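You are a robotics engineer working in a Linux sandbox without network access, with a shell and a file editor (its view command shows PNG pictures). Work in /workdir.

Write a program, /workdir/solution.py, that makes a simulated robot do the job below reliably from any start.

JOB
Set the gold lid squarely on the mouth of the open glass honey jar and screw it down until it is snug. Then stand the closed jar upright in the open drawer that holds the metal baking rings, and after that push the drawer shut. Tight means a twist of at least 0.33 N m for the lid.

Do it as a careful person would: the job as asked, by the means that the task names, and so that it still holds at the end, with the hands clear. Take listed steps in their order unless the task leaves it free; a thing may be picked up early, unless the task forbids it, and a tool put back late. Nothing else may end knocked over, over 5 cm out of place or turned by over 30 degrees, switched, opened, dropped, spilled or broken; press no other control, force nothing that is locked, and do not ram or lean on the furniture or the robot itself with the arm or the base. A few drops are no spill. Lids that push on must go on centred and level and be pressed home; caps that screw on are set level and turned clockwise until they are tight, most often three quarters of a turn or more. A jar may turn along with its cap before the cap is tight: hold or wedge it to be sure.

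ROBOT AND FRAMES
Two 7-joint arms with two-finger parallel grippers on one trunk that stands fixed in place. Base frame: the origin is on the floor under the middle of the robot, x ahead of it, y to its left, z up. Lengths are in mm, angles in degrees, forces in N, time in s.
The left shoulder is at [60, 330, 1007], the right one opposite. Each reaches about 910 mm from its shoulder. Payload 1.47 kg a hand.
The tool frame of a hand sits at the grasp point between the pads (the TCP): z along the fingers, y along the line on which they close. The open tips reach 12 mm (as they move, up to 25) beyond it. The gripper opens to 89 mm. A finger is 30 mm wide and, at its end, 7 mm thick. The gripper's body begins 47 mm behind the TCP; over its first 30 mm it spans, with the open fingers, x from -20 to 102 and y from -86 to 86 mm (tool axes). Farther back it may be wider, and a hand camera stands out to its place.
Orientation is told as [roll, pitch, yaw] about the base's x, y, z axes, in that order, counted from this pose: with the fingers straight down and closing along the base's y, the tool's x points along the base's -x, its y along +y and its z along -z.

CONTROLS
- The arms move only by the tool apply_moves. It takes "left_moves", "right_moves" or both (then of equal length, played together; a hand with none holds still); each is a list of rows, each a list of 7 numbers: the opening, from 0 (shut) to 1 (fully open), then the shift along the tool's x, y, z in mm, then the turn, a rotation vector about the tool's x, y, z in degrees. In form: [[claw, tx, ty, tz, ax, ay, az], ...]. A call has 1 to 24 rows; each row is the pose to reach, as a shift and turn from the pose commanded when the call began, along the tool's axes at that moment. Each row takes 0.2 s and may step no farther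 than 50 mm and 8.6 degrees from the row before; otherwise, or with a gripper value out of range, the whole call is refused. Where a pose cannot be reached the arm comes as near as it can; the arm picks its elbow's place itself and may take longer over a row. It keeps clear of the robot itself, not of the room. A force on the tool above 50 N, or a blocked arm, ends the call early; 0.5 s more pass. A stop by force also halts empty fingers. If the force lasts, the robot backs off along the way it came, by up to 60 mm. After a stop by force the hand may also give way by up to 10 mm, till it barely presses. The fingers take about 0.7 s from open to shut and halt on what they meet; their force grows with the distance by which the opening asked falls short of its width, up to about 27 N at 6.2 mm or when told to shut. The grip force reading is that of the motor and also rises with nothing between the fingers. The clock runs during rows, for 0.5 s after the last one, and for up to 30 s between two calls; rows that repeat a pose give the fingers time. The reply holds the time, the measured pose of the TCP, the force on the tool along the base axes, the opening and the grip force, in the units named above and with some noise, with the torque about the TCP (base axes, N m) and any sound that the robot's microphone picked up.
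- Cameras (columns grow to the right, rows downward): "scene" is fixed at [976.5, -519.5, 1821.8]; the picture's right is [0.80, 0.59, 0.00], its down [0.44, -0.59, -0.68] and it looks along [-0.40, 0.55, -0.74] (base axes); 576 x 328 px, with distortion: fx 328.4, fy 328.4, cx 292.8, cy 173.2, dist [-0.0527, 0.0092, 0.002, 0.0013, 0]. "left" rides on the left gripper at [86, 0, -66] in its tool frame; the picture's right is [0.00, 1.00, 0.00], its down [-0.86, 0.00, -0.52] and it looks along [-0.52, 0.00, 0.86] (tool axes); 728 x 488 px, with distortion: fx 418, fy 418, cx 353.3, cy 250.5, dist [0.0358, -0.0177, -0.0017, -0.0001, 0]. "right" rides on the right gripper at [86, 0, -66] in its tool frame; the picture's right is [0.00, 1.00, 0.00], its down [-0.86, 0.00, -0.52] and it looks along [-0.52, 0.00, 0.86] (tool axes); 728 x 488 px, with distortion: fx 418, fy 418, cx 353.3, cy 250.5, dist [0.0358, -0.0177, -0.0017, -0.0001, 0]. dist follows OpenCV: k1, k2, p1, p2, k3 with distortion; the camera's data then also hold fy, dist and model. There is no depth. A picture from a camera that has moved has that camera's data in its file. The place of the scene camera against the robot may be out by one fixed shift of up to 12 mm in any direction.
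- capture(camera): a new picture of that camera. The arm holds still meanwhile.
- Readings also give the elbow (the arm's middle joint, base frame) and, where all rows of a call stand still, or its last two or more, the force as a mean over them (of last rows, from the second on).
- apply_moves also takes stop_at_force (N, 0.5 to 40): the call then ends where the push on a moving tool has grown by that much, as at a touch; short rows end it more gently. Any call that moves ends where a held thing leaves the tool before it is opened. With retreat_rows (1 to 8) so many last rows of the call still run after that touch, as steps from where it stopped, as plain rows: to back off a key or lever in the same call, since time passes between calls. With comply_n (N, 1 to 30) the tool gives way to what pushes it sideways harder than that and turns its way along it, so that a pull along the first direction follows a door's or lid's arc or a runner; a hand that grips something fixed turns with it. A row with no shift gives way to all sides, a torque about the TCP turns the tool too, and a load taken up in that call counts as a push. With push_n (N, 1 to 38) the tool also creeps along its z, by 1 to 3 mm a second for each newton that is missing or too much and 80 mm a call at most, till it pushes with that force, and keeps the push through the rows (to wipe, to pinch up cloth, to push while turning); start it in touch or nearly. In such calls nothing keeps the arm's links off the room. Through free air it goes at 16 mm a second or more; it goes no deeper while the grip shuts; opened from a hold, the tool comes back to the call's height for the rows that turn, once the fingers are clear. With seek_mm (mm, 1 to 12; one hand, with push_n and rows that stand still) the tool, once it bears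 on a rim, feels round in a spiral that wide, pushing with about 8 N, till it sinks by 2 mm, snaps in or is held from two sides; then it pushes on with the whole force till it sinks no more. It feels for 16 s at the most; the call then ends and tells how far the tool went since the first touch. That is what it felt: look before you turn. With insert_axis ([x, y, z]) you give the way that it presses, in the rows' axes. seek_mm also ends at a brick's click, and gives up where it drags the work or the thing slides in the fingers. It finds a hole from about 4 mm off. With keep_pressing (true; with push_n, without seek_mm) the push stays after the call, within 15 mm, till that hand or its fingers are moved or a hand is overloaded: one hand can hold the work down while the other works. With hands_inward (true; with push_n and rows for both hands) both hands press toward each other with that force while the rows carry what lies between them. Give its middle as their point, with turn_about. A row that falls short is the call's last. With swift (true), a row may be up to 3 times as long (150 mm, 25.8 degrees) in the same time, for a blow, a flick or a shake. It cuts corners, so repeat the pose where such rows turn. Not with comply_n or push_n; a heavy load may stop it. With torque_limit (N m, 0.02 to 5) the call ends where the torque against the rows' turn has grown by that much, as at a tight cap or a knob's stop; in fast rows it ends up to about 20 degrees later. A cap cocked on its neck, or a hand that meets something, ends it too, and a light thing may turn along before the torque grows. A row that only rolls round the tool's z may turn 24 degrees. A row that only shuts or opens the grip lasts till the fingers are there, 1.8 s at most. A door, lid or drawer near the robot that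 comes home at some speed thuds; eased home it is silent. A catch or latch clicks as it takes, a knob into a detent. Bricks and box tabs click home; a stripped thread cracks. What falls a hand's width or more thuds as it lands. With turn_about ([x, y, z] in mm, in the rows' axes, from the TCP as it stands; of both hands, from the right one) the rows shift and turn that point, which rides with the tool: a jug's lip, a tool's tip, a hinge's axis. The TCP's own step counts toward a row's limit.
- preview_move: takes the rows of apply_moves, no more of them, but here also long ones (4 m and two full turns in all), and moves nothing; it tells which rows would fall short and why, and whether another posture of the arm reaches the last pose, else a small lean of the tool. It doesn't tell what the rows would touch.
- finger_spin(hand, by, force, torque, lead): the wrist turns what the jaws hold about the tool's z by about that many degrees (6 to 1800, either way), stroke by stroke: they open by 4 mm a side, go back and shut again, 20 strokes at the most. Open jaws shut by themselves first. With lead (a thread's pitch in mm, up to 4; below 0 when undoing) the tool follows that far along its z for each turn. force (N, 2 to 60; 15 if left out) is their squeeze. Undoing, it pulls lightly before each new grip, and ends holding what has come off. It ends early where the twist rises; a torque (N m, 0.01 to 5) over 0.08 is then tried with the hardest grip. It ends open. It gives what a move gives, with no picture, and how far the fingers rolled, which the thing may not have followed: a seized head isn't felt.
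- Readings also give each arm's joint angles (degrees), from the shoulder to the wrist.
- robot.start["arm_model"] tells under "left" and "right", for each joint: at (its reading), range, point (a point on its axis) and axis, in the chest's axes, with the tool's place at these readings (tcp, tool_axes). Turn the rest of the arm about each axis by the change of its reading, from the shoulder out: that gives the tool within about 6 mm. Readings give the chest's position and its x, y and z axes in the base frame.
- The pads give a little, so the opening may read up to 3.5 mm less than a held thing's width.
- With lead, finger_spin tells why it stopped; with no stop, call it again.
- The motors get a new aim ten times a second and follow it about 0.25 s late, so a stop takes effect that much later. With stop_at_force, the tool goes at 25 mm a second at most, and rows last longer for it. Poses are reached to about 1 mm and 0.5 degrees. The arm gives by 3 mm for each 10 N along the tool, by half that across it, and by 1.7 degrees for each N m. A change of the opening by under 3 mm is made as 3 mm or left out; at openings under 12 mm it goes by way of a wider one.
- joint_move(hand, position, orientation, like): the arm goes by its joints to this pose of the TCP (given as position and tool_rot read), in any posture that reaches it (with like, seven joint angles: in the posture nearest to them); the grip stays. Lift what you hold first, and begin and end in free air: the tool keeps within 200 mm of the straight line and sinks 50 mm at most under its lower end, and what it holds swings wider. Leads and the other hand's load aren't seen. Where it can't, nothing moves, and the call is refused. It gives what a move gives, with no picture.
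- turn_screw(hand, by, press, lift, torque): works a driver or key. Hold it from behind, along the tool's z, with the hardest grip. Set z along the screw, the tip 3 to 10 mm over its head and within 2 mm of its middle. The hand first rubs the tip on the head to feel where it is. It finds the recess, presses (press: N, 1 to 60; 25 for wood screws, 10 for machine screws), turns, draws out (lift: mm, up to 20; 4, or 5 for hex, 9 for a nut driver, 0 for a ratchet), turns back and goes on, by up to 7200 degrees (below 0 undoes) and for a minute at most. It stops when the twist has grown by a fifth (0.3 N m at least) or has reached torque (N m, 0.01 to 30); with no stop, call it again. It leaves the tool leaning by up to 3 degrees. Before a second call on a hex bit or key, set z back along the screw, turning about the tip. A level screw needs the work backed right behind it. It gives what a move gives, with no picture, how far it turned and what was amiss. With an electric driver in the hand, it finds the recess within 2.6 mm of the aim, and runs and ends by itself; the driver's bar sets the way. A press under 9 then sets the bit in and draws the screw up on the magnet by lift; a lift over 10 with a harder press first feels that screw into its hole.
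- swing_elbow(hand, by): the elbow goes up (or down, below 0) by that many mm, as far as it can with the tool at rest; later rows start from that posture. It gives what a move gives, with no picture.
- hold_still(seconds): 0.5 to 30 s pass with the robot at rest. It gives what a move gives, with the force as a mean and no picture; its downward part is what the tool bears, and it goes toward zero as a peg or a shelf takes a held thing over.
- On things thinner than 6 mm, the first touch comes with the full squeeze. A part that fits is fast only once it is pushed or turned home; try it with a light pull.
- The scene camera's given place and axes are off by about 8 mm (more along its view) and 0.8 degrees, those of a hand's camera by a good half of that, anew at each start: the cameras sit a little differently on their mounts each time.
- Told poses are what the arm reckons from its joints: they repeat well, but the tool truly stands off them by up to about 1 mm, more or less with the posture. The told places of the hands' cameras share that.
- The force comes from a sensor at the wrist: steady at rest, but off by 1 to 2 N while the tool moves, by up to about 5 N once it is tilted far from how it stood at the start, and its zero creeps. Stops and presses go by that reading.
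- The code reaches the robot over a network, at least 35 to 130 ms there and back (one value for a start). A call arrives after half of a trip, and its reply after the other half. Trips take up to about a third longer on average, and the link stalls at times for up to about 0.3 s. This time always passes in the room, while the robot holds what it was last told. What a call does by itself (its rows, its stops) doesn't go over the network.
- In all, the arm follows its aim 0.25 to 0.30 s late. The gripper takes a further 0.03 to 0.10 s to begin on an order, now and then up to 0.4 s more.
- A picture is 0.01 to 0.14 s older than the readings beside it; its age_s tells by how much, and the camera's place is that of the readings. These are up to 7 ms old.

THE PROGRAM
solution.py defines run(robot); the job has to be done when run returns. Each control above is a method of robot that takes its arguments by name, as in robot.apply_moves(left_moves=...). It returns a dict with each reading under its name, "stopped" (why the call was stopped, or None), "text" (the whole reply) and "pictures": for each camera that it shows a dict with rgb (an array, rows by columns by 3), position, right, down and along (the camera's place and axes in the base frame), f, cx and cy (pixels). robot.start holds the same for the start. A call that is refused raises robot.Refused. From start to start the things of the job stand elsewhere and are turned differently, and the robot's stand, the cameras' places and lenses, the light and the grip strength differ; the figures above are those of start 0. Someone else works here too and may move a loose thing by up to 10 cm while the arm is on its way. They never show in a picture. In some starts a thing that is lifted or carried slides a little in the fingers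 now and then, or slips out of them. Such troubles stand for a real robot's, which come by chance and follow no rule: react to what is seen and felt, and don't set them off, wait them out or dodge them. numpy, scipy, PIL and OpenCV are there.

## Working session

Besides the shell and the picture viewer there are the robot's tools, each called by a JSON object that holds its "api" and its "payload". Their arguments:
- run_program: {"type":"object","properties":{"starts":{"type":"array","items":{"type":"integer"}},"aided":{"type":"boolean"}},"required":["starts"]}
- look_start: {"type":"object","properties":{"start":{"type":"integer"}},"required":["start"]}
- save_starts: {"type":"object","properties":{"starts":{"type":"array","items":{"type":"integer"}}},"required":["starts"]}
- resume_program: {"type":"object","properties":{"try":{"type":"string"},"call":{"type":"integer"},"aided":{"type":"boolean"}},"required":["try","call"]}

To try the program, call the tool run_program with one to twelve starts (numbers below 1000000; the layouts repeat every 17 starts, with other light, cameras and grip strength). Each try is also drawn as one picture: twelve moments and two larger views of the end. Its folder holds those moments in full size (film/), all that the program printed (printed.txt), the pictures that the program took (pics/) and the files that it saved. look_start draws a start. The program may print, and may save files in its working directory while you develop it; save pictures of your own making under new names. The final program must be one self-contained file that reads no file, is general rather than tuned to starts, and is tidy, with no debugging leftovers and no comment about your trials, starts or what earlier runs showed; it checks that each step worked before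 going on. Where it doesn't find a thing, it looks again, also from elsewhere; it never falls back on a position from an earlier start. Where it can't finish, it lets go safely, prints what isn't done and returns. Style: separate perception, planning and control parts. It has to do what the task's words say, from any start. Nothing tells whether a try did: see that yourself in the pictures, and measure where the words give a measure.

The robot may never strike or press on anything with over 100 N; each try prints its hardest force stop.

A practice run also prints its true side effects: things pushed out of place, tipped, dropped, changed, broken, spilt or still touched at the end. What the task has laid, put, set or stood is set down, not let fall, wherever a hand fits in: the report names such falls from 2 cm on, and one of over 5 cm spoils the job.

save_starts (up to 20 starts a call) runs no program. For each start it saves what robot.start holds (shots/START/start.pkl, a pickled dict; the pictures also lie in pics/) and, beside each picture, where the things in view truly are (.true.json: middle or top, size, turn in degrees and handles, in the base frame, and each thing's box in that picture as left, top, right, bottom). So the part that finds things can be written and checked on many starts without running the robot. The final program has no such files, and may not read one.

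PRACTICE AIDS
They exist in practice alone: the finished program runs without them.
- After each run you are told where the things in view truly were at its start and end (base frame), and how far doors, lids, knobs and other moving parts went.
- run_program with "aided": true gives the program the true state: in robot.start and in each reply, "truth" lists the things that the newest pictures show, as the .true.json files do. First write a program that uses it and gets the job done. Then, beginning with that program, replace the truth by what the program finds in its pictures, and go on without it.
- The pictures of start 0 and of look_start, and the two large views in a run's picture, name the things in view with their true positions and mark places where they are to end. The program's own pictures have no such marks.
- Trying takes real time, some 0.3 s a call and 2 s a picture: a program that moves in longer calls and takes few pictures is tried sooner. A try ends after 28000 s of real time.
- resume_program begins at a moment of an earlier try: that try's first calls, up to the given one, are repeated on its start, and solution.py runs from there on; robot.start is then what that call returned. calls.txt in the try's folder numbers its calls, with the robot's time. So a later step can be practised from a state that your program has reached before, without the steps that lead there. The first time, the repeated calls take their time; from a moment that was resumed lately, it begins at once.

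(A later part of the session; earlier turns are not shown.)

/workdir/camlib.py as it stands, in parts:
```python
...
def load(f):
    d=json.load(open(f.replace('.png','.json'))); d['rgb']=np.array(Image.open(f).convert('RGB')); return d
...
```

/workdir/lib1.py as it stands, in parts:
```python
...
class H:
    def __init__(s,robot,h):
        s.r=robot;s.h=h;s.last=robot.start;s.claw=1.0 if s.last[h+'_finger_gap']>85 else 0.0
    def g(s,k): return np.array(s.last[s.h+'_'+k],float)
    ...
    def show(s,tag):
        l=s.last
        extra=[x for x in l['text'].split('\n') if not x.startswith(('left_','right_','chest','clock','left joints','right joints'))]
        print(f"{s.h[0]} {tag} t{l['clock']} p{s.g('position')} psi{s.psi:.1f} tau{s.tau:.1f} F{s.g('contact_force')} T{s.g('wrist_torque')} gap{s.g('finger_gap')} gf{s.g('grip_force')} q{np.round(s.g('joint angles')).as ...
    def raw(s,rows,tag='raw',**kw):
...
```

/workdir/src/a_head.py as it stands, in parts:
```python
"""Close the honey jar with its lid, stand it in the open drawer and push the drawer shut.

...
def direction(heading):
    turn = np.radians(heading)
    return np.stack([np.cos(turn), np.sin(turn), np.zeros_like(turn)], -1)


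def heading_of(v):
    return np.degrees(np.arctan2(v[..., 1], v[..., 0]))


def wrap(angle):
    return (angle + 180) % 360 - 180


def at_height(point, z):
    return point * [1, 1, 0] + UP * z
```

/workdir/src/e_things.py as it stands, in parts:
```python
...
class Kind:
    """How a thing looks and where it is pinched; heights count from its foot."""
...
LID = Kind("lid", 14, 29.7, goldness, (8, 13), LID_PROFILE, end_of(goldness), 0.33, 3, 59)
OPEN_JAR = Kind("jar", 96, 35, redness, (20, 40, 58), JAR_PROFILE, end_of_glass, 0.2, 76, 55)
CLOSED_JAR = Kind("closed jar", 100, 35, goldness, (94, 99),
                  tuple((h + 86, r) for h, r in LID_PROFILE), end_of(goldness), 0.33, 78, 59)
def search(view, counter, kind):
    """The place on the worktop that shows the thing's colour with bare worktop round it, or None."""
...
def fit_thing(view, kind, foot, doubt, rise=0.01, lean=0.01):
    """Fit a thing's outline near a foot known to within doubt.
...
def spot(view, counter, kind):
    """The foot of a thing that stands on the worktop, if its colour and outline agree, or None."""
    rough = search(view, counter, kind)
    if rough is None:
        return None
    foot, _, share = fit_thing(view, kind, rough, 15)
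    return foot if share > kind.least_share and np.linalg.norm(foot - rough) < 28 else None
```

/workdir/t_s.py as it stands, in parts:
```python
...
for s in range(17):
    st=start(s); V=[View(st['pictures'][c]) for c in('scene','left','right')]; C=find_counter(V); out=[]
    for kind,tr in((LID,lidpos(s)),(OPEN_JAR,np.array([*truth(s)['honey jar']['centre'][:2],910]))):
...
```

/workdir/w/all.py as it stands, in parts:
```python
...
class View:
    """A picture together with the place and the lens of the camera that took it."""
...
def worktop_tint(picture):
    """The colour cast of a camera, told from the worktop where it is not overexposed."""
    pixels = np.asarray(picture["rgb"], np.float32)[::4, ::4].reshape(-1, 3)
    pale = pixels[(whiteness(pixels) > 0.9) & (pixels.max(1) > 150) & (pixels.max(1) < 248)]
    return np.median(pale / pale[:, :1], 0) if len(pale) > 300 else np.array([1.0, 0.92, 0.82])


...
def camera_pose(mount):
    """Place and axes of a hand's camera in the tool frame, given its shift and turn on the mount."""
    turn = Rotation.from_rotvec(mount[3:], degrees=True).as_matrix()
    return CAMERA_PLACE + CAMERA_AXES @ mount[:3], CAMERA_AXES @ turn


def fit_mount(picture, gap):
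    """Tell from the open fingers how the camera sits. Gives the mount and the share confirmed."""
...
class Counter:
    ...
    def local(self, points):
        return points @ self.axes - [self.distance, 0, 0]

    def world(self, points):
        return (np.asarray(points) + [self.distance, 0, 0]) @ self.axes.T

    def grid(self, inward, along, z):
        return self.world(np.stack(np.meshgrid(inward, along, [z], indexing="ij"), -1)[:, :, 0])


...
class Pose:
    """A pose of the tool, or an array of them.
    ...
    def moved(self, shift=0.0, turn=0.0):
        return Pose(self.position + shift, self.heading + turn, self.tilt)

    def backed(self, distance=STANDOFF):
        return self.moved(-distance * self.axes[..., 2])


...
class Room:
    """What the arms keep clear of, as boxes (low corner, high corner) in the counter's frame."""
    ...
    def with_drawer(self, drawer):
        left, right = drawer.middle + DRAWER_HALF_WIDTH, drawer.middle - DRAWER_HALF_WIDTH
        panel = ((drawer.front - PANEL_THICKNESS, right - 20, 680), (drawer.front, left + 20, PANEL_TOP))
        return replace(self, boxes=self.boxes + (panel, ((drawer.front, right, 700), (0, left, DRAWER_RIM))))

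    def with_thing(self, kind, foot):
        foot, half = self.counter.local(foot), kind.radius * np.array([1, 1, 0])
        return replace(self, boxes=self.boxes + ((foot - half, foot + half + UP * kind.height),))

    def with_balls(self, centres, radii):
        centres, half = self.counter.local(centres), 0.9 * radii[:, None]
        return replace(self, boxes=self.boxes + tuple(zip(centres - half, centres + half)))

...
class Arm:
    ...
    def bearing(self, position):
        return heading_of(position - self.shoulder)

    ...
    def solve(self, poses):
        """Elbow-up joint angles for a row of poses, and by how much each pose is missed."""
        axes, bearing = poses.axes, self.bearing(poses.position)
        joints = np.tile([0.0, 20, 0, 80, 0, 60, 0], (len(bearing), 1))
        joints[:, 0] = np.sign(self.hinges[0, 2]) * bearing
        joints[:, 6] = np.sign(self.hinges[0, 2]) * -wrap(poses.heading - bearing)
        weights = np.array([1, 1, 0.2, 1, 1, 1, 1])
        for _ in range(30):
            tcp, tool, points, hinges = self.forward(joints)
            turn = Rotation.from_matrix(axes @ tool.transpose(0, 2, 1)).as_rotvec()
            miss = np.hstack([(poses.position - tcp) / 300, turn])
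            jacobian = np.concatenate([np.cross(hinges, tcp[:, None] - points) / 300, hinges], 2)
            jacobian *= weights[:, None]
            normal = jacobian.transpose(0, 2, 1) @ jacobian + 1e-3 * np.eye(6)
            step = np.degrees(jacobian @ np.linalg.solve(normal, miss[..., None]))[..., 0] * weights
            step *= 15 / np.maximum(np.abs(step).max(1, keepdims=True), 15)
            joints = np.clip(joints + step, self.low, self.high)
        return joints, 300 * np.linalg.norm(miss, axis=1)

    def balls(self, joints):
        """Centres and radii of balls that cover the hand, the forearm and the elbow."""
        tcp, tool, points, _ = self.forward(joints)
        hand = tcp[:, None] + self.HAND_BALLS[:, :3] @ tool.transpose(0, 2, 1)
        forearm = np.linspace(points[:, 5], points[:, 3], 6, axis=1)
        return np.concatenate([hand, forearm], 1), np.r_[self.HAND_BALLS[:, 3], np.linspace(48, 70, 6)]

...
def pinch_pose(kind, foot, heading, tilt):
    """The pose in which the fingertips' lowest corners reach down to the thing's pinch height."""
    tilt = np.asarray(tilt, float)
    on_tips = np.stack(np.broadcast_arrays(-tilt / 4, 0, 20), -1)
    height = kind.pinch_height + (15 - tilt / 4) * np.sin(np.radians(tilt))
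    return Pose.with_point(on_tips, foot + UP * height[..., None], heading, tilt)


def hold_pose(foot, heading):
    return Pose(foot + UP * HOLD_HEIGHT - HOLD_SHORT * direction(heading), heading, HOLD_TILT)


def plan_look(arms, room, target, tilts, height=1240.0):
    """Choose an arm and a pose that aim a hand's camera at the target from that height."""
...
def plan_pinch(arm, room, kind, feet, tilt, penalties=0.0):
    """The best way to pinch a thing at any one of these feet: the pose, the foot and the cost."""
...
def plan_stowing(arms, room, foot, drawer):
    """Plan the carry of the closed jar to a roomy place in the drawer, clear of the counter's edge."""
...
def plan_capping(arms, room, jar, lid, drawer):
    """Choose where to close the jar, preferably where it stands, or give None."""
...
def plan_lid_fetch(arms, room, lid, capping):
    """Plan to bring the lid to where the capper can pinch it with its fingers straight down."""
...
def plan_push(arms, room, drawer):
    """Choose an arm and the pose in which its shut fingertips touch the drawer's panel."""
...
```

```bash
cd /workdir && cat > src/g_control.py <<'E'


# ------------------------------------------------------------------------------------------------
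# Control
# ------------------------------------------------------------------------------------------------

FINGERS_DOWN = np.diag([-1.0, 1.0, -1.0])
GUARD_FORCE = 7.0


class Trouble(Exception):
    """A step did not work. The hands can back out, and the step can be tried again."""


class Link:
    """The robot and its newest readings."""

    def __init__(self, robot):
        self.robot, self.reply = robot, robot.start

    def call(self, control, **arguments):
        """Run a control that moves or waits. Tells why it was stopped, if it was."""
        try:
            self.reply = getattr(self.robot, control)(**arguments)
        except self.robot.Refused as refusal:
            raise Trouble(f"{control} was refused: {refusal}") from None
        return self.reply["stopped"]

    def picture(self, camera):
        return self.robot.capture(camera=camera)["pictures"][camera]


class Hand:
    """One arm with its gripper and its camera."""

    def __init__(self, link, side):
        self.link, self.side = link, side
        self.arm = Arm(link.robot.start, side)
        self.opening = 1.0
        self.mount, self.tint = np.zeros(6), None
        self.load = None
        self.way_back = []
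        outward = np.copysign(30, self.arm.shoulder[1])
        self.parked = Pose(at_height(self.arm.shoulder + 380 * direction(outward), 1200), outward, 0.0)

    def reading(self, name):
        return np.array(self.link.reply[f"{self.side}_{name}"], float)

    @property
    def position(self):
        return self.reading("position")

    @property
    def axes(self):
        return Rotation.from_euler("xyz", self.reading("tool_rot"), degrees=True).as_matrix() @ FINGERS_DOWN

    @property
    def pose(self):
        x, y, z = self.axes.T
        return Pose(self.position, heading_of(y) + 90, np.degrees(np.arctan2(x[2], -z[2])))

    def rest(self):
        self.link.call("hold_still", seconds=0.5)

    def look(self):
        place, axes = camera_pose(self.mount)
        return View(self.link.picture(self.side), self.position + self.axes @ place, self.axes @ axes, self.tint)

    def play(self, steps, **options):
        """Run rows of shifts and turns. Tells whether a limit on force or twist ended them."""
        rows = [[self.opening, *map(float, step)] for step in steps]
        stopped = self.link.call("apply_moves", **{f"{self.side}_moves": rows}, **options)
        if self.load and self.opening == 0 and self.reading("finger_gap") < self.load.pinch_width - 8:
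            name, self.load = self.load.name, None
            raise Trouble(f"the {name} slipped out of the {self.side} hand")
        return bool(stopped)

    def glide(self, pose, pace, force=None):
        """Go straight toward a pose, by pace a row. Tells whether a touch ended the move."""
        here = self.pose
        start, end = (self.arm.bearing(p.position) + wrap(p.heading - self.arm.bearing(p.position))
                      for p in (here, pose))
        turn = np.hypot(end - start, pose.tilt - here.tilt)
        count = int(max(np.linalg.norm(pose.position - here.position) / pace, turn / 6)) + 1
        part = np.minimum(np.arange(1, count + 2) / count, 1)
        way = Pose(here.position + part[:, None] * (pose.position - here.position),
                   start + part * (end - start), here.tilt + part * (pose.tilt - here.tilt))
        options = {"stop_at_force": float(force)} if force else {}
        for rows in np.array_split(np.arange(len(part)), (len(part) + 23) // 24):
            shifts = (way[rows].position - self.position) @ self.axes
            turns = Rotation.from_matrix(self.axes.T @ way[rows].axes).as_rotvec(degrees=True)
            if self.play(np.hstack([shifts, turns]), **options):
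                return True
        return False

    def move(self, pose, guarded=False):
        """Go straight to a pose; a guarded move is slow and ends at a light touch."""
        if self.glide(pose, 18 if self.load or guarded else 35, GUARD_FORCE if guarded else None):
            raise Trouble(f"the {self.side} hand met something on its way")
        if np.linalg.norm(self.position - pose.position) > 6:
            raise Trouble(f"the {self.side} hand fell short of its aim")

    def travel(self, pose):
        """Take the empty hand to a pose by way of free air."""
        if self.position[2] < TRAVEL_HEIGHT - 10:
            self.glide(self.arm.gate(self.pose), 35)
        gate = self.arm.gate(pose)
        joints, _ = self.arm.solve(gate[None])
        angles = Rotation.from_matrix(gate.axes @ FINGERS_DOWN).as_euler("xyz", degrees=True)
        if self.link.call("joint_move", hand=self.side, position=gate.position.tolist(),
                          orientation=angles.tolist(), like=joints[0].tolist()):
            raise Trouble(f"the {self.side} arm was stopped on its way")
        if np.linalg.norm(self.position - pose.position) > 3:
            self.move(pose)

    def park(self):
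        if np.linalg.norm(self.position - self.parked.position) > 10:
            self.travel(self.parked)

    def set_opening(self, opening):
        self.opening = opening
        self.play(np.zeros((1, 6)))

    def grip(self, name, width):
        self.set_opening(0.0)
        if abs(self.reading("finger_gap") - width) > 4.5:
            raise Trouble(f"the {self.side} hand did not get a proper hold of the {name}")

    def set_down(self, pose):
        """Lower the load until it stands, at about the height that this pose expects."""
        touched = (self.glide(pose.moved(6 * UP), 18, GUARD_FORCE)
                   or self.glide(pose.moved(-8 * UP), 1.2, 3.5))
        if not touched or self.position[2] > pose.position[2] + 16:
            raise Trouble(f"the {self.load.name} did not come to stand where it should")

    def let_go(self, distance=STANDOFF):
        self.load, self.way_back = None, []
        self.set_opening(1.0)
        self.glide(self.pose.backed(distance), 25)

    def back_out(self):
        """Put a load back where it was taken up, let go and draw back."""
        if self.load:
            try:
                for pose in reversed(self.way_back[1:]):
                    self.move(pose, guarded=True)
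                self.set_down(self.way_back[0])
            except Trouble as trouble:
                print(f"While putting back: {trouble}.")
        if self.opening < 1 or self.position[2] < TRAVEL_HEIGHT - STANDOFF:
            self.let_go()

    def carry(self, *poses):
        """Take the load through these poses, and remember the way."""
        for pose in poses:
            self.move(pose)
            self.way_back.append(pose)
E
cat > src/h_job.py <<'E'


# ------------------------------------------------------------------------------------------------
# The job
# ------------------------------------------------------------------------------------------------

SNUG_TWIST = 0.46
LEAST_TWIST = 0.38
THREAD_PITCH = 3.0


class Job:
    """The steps of the job. Each raises Trouble where its check fails."""

    def __init__(self, robot):
        self.link = Link(robot)
        self.hands = {side: Hand(self.link, side) for side in SIDES}
        self.arms = {side: hand.arm for side, hand in self.hands.items()}
        self.counter = self.drawer = None
        self.last_seen = {}

    @property
    def room(self):
        return Room(self.counter).with_drawer(self.drawer) if self.drawer else Room(self.counter)

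    def take_turn(self, side):
        """Give one hand the workplace to itself."""
        self.hands[SIDES[side == "left"]].park()
        return self.hands[side]

    def back_out(self):
        for hand in sorted(self.hands.values(), key=lambda hand: hand.pose.tilt):
            hand.back_out()

    # Looking around

    def aim(self, sides, target, tilts):
        """Point a hand's camera at a target. Gives the hand, or None if none can."""
        side, pose = plan_look({side: self.arms[side] for side in sides}, self.room, target, tilts)
        if pose is None:
            return None
        self.take_turn(side).travel(pose)
        return self.hands[side]

    def along_counter(self, origin, inward, z):
        """Places along the counter, beginning with the one nearest to the origin."""
        along = self.counter.local(origin)[1] + np.array([0, -200, 200, -400, 400])
        return self.counter.grid([inward], along, z)[0]

    def find_counter(self):
        self.counter = find_counter([View(picture) for picture in self.link.robot.start["pictures"].values()])
        for hand in self.hands.values():
            if self.counter is None:
                self.take_turn(hand.side).travel(replace(hand.parked, heading=0.0, tilt=45.0))
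                self.counter = find_counter([hand.look(), View(self.link.picture("scene"))])
        if self.counter is None:
            raise Trouble("the counter is not to be seen")

    def calibrate(self, hand):
        """Look at the hand's own fingers against the worktop, to learn how its camera sits."""
        best = 0.35
        for target in self.along_counter(hand.arm.shoulder, 260, WORKTOP):
            if best < 0.7 and self.aim([hand.side], target, (50, 60, 70)):
                picture = self.link.picture(hand.side)
                mount, share = fit_mount(picture, hand.reading("finger_gap"))
                if share > best:
                    best, hand.mount, hand.tint = share, mount, worktop_tint(picture)
        if hand.tint is None:
            raise Trouble(f"the {hand.side} camera does not show its fingers clearly")

    def find_drawer(self):
        """Look down along the counter's front; this also tells the counter's edge more exactly."""
        sweeps = [self.along_counter(self.arms[side].shoulder, -95, DRAWER_RIM) for side in ("right", "left")]
        known = self.drawer.places[np.argsort(-self.drawer.room)[:1]] if self.drawer else []
        for target in [*known, *np.concatenate(sweeps)]:
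            hand = self.aim(SIDES, at_height(target, DRAWER_RIM), (30, 38))
            if hand:
                view = hand.look()
                counter = find_counter([view])
                agrees = counter and abs(counter.heading - self.counter.heading) < 4
                drawer = agrees and find_drawer(view, counter)
                if drawer:
                    self.counter, self.drawer = counter, drawer
                    return
        raise Trouble("no open drawer with rings is to be seen")

    def places_to_look(self, kind):
        hint = search(View(self.link.picture("scene")), self.counter, kind)
        for place in (hint, self.last_seen.get(kind)):
            if place is not None:
                yield SIDES, place
        for side, place in product(SIDES, self.along_counter(np.array([600, 0, 0]), 180, WORKTOP)):
            yield [side], place

    def find(self, *kinds):
        """The feet of these things on the worktop, as a hand's camera sees them now."""
        found = {}
        for wanted in kinds:
            places = self.places_to_look(wanted)
            while wanted not in found:
                sides, place = next(places, (None, None))
                if place is None:
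                    raise Trouble(f"the {wanted.name} is not to be seen on the worktop")
                hand = self.aim(sides, place, (40, 50, 60, 70))
                if hand:
                    view = hand.look()
                    feet = {kind: spot(view, self.counter, kind) for kind in kinds}
                    found.update({kind: foot for kind, foot in feet.items() if foot is not None})
        self.last_seen.update(found)
        return [found[kind] for kind in kinds]

    def survey(self):
        self.find_counter()
        for side in ("left", "right"):
            self.calibrate(self.hands[side])
        self.find_drawer()

    # Taking things up

    def reach_for(self, hand, kind, foot, grip):
        """Bring the open fingers round a thing, checking on the way that it still stands there.

        Gives the foot as last seen, and the grip pose that goes with it.
        """
        hand.travel(grip.backed())
        seen = spot(hand.look(), self.counter, kind)
        if seen is not None:
            self.last_seen[kind] = seen
        if seen is None or np.linalg.norm(seen - foot) > 20:
            raise Trouble(f"the {kind.name} is no longer where it was")
        hand.move(grip.moved(seen - foot).backed())
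        hand.move(grip.moved(seen - foot), guarded=True)
        close, _, share = fit_thing(hand.look(), kind, seen, 5)
        print('reach', kind.name, (seen - foot).round(1), (close - seen).round(1), round(share, 2))
        if share < kind.least_share / 2 or np.linalg.norm(close - seen) > 8:
            raise Trouble(f"the {kind.name} is not between the fingers")
        grip = grip.moved(close - foot)
        hand.move(grip)
        return close, grip

    def pick(self, hand, kind, foot, grip):
        _, grip = self.reach_for(hand, kind, foot, grip)
        hand.grip(kind.name, kind.pinch_width)
        hand.load, hand.way_back = kind, [grip]
        return grip

    def shift(self, kind, foot, carry):
        """Carry a thing, upright and just above the worktop, to its goal and stand it there."""
        if carry is None:
            raise Trouble(f"no hand can bring the {kind.name} to where it is needed")
        hand = self.take_turn(carry.side)
        lifted = self.pick(hand, kind, foot, carry.pick).moved(CARRY_LIFT * UP)
        hand.carry(lifted, replace(carry.place, position=at_height(carry.place.position, lifted.position[2])))
        hand.set_down(carry.place)
        hand.let_go()
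        self.last_seen[kind] = carry.goal
        return hand

    # Closing the jar

    def arrange(self):
        """Get jar and lid to stand where both hands can work on them."""
        jar, lid = self.find(OPEN_JAR, LID)
        capping = plan_capping(self.arms, self.room, jar, lid, self.drawer)
        if capping is None:
            raise Trouble("there is no place where both hands can reach the jar")
        if capping.fetch:
            self.shift(OPEN_JAR, jar, capping.fetch)
        room = self.room.with_thing(OPEN_JAR, capping.foot)
        if plan_pinch(self.arms[capping.capper], room, LID, lid, 0)[0] is None:
            self.shift(LID, lid, plan_lid_fetch(self.arms, room, lid, capping))
        return capping

    def hold_jar(self, capping):
        """Grip the jar from the side. Gives its foot as the holder's camera sees it."""
        holder = self.take_turn(capping.holder)
        foot, _ = self.reach_for(holder, OPEN_JAR, capping.foot, hold_pose(capping.foot, capping.heading))
        holder.grip("jar", 2 * OPEN_JAR.radius)
        holder.rest()
        foot, _, share = fit_thing(holder.look(), MOUTH, foot, 4, rise=0.5)
        print('mouth', foot.round(2), round(share, 2))
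        if share < MOUTH.least_share:
            raise Trouble("the jar's mouth is not to be seen")
        return foot

    def bring_lid(self, capping, foot):
        """Take up the lid and bring it in from the side, to just above the mouth."""
        holder, capper = self.hands[capping.holder], self.hands[capping.capper]
        centres, radii = holder.arm.balls(holder.reading("joint angles")[None])
        room = self.room.with_thing(OPEN_JAR, foot).with_balls(centres[0], radii)
        lid = self.last_seen[LID]
        grip, _, _ = plan_pinch(capper.arm, room, LID, lid, 0)
        if grip is None:
            raise Trouble("the lid cannot be taken up beside the jar")
        grip = self.pick(capper, LID, lid, grip)
        hover = pinch_pose(LID, foot + UP * (OPEN_JAR.height + 8), capping.heading, 0)
        aside = direction(capping.heading + 90)
        capper.carry(grip.backed(), hover.moved(110 * aside * np.sign((lid - foot) @ aside)), hover)

    def lid_pose(self, holder, expected):
        """The lid's foot and its lean as the holder's camera sees them."""
        foot, lean, share = fit_thing(holder.look(), LID, expected, 6, rise=3, lean=4)
        print('lid', (foot - expected).round(2), lean.round(1), round(share, 2))
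        if share < LID.least_share:
            raise Trouble("the lid is not to be seen over the jar")
        return foot, np.linalg.norm(lean)

    def seat_lid(self, holder, capper, foot):
        """Centre the lid by sight and lower it until it rests on the thread."""
        hover = capper.way_back[-1]
        for _ in range(3):
            for _ in range(6):
                lid, lean = self.lid_pose(holder, foot + UP * (OPEN_JAR.height + 8))
                if lean > 5:
                    raise Trouble("the lid hangs askew in the fingers")
                error = at_height(foot - lid, 0)
                hover = replace(hover, position=capper.position + error)
                if np.linalg.norm(error) < 0.45:
                    break
                capper.move(hover)
            drop = lid[2] - (foot[2] + OPEN_JAR.height - LID_SUNK + THREAD_PITCH)
            capper.glide(hover.moved(-(drop + 5) * UP), 1.5, 3)
            print('seat', round(hover.position[2] - capper.position[2] - drop, 2), capper.reading("contact_force"))
            if hover.position[2] - capper.position[2] > drop - 2.5:
                return
            capper.move(hover)
        raise Trouble("the lid does not go over the jar's neck")

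    def screw_down(self, capper, heading):
        """Turn the lid clockwise, stroke by stroke, until it is snug. Gives the twist reached."""
        capper.load = None
        seat, turned, best, near_tight = capper.position, 0.0, 0.0, False
        zero = capper.reading("wrist_torque")[2]
        while turned < 720:
            left = wrap(capper.pose.heading - heading) + STROKE / 2
            if left < 6:
                capper.set_opening(0.8)
                capper.move(Pose(seat - UP * THREAD_PITCH * turned / 360, heading + STROKE / 2, 0.0))
                zero = capper.reading("wrist_torque")[2]
                capper.grip("lid", LID.pinch_width)
                continue
            before = capper.pose.heading
            if near_tight:
                capper.play([[0, 0, 0, 0, 0, 3]] * 2)
            else:
                turns = np.linspace(0, left, int(left / 5) + 2)[1:]
                near_tight = capper.play([[0, 0, 0, 0, 0, turn] for turn in turns], push_n=4, torque_limit=0.12)
            turned += wrap(before - capper.pose.heading)
            twist = capper.reading("wrist_torque")[2] - zero
            print('turn', round(turned), round(twist, 2), near_tight, capper.position.round(1), capper.reading("contact_force"))
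            best = max(best, twist)
            if best >= SNUG_TWIST:
                return best
        raise Trouble("the lid does not get tight")

    def close_jar(self):
        capping = self.arrange()
        holder, capper = self.hands[capping.holder], self.hands[capping.capper]
        foot = self.hold_jar(capping)
        self.bring_lid(capping, foot)
        self.seat_lid(holder, capper, foot)
        self.lid_pose(holder, foot + UP * (OPEN_JAR.height - LID_SUNK))
        twist = self.screw_down(capper, capping.heading)
        capper.let_go(45)
        self.lid_pose(holder, foot + UP * (OPEN_JAR.height - LID_SUNK))
        holder.let_go()
        holder.park()
        self.last_seen[CLOSED_JAR] = foot
        print(f"The lid is on, with a twist of {twist:.2f} N m.")

    # Putting it away

    def stow_jar(self):
        self.find_drawer()
        jar, = self.find(CLOSED_JAR)
        hand = self.shift(CLOSED_JAR, jar, plan_stowing(self.arms, self.room, jar, self.drawer))
        hand.look()
        print("The jar stands in the drawer.")

    def shut_drawer(self):
        side, touch = plan_push(self.arms, Room(self.counter), self.drawer)
        if touch is None:
            raise Trouble("no hand can reach the drawer's front")
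        hand, inward = self.take_turn(side), direction(self.counter.heading)
        travel = SHUT_FRONT - self.drawer.front
        hand.travel(touch.moved(-25 * inward).backed())
        hand.set_opening(0.0)
        hand.move(touch.moved(-25 * inward), guarded=True)
        hand.glide(touch.moved(10 * inward), 2, 3)
        print('touch', ((hand.position - touch.position) @ inward).round(1), hand.reading("contact_force") @ inward)
        hand.glide(touch.moved((travel - 12) * inward), 10, 38)
        print('push', ((hand.position - touch.position) @ inward - travel).round(1), hand.reading("contact_force") @ inward)
        hand.glide(touch.moved((travel + 15) * inward), 1.2, 20)
        print('home', ((hand.position - touch.position) @ inward - travel).round(1), hand.reading("contact_force") @ inward)
        hand.glide(hand.pose.moved(-40 * inward), 20)
        hand.let_go()
        self.aim(SIDES, self.counter.world([-60, self.drawer.middle + 150, DRAWER_RIM]), (30, 38)).look()
        print("The drawer is shut.")


def persist(job, step, tries):
    """Try a step until it works, backing out after each failure. Tells whether it worked."""
    for _ in range(tries):
        try:
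            step()
            return True
        except Trouble as trouble:
            print(f"Trouble: {trouble}.")
        try:
            job.back_out()
        except Trouble as trouble:
            print(f"While backing out: {trouble}.")
    return False


def park_hands(job):
    for hand in job.hands.values():
        hand.park()


def run(robot):
    job = Job(robot)
    steps = (("find the counter and the drawer", job.survey, 2),
             ("screw the lid onto the jar", job.close_jar, 3),
             ("stand the jar in the drawer", job.stow_jar, 2),
             ("push the drawer shut", job.shut_drawer, 2))
    for number, (_, step, tries) in enumerate(steps):
        if not persist(job, step, tries):
            print("Not done: " + "; ".join(name for name, _, _ in steps[number:]) + ".")
            break
    persist(job, lambda: park_hands(job), 2)
E
python3 - <<'E'
s=open('/workdir/src/e_things.py').read()
s=s.replace('''CLOSED_JAR = Kind(''','''MOUTH = replace(OPEN_JAR, name="mouth", profile=JAR_PROFILE[-3:])
CLOSED_JAR = Kind(''')
open('/workdir/src/e_things.py','w').write(s)
E
cat > devrun.py <<'E'
"""dev wrapper: logs everything to files in the run folder"""
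import sys,pickle,traceback,time,builtins
def main(robot,entry=None):
    import dev, numpy as np
    np.set_printoptions(suppress=True,linewidth=200)
    log=open('log.txt','w'); out=[]
    def P(*a):
        s=' '.join(map(str,a)); log.write('## '+s+'\n'); log.flush()
        if s[:1].isupper(): out.append(s)
    dev.print=P
    views=[]; n=[0]
    class R:
        start=robot.start; Refused=robot.Refused
        def __getattr__(s,name):
            def f(**kw):
                n[0]+=1
                side=kw.get('hand') or kw.get('camera') or ('left' if 'left_moves' in kw else 'right' if 'right_moves' in kw else None)
                try: r=getattr(robot,name)(**kw)
                except robot.Refused as e: n[0]-=1; log.write(f'{name} REFUSED {e} {kw}\n'); raise
                if name=='capture':
                    tr=[(t['name'],t.get('centre'),t.get('tilt'),t.get('yaw')) for t in r.get('truth',[]) if t['name'] in('lid','honey jar')]
                    log.write(f'{n[0]} capture {side} {tr}\n'); R.truth=r.get('truth')
                else:
                    o={k:v for k,v in kw.items() if not k.endswith('moves') and k not in('hand','position','orientation','like')}
                    extra=[x for x in r['text'].split('\n') if not x.startswith(('left_','right_','chest','clock','left joints','right joints'))]
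                    st=''
                    for h in ([side] if side else ['left','right']):
                        st+=f" {h[0]} p{r[h+'_position']} r{r[h+'_tool_rot']} F{r[h+'_contact_force']} T{r[h+'_wrist_torque'][2]} g{r[h+'_finger_gap']} q{[round(a) for a in r[h+'_joint angles']]}"
                    log.write(f"{n[0]} t{r['clock']} {name[:5]}{st} {o or ''} {extra or ''}\n")
                log.flush(); return r
            return f
    look=dev.Hand.look
    def lk(self):
        v=look(self); views.append(dict(n=n[0],side=self.side,position=v.position,axes=v.axes,tint=self.tint,p=self.position,R=self.axes,mount=self.mount,truth=getattr(R,'truth',None))); return v
    dev.Hand.look=lk
    t=time.time()
    try: (entry or dev.run)(R())
    except Exception: out.append(traceback.format_exc()[-900:]); log.write(traceback.format_exc())
    pickle.dump(views,open('views.pkl','wb'))
    print('\n'.join(out)[-1200:], f'[{n[0]} calls, {time.time()-t:.0f} s]')
E
cat > solution.py <<'E'
import sys
sys.path.insert(0,'/workdir')
def run(robot):
    import devrun
    devrun.main(robot)
E
python3 -c "import dev"
```

```text
(no output)
```

{"api": "run_program", "payload": {"starts": [13], "aided": true}}

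```text
start 13: the program ran to its end; ended at 221 s after 112 calls; force stops 0; side effects: none; picture: runs/008_start13/film.png
truly, at the start (base frame, mm): honey jar middle [600.0, 172.0, 958.0], turned -52.0 degrees; u tin drawer top [771.0, -14.0, 739.0], turned -45.0 degrees; mould drawer middle [725.0, -60.0, 766.0], slid to 200.0 (shut 0.0, open 380.0); lid middle [537.0, 354.0, 917.0], turned -135.0 degrees
truly, at the end (base frame, mm): mould drawer middle [866.0, 81.0, 766.0], slid to -0.0 (shut 0.0, open 380.0); night light middle [565.0, 840.0, 980.0], turned -45.0 degrees; plug-in charger middle [655.0, 782.0, 980.0], turned -45.0 degrees; spoon drawer middle [431.0, 516.0, 766.0], slid to 0.0 (shut 0.0, open 380.0)
truly, parts that move: mould drawer slides from 0 (shut) to 380 (open) mm: 200 at the start, -0 to 200 on the way, -0 at the end; spoon drawer slides from 0 (shut) to 380 (open) mm: 0 at the start, 0 to 0 on the way, 0 at the end; baking cupboard door turns from 0 (shut) to 100 (open) degrees: 0 at the start, 0 to 0 on the way, 0 at the end
The lid is on, with a twist of 0.52 N m.
The jar stands in the drawer.
The drawer is shut. [112 calls, 442 s]
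```

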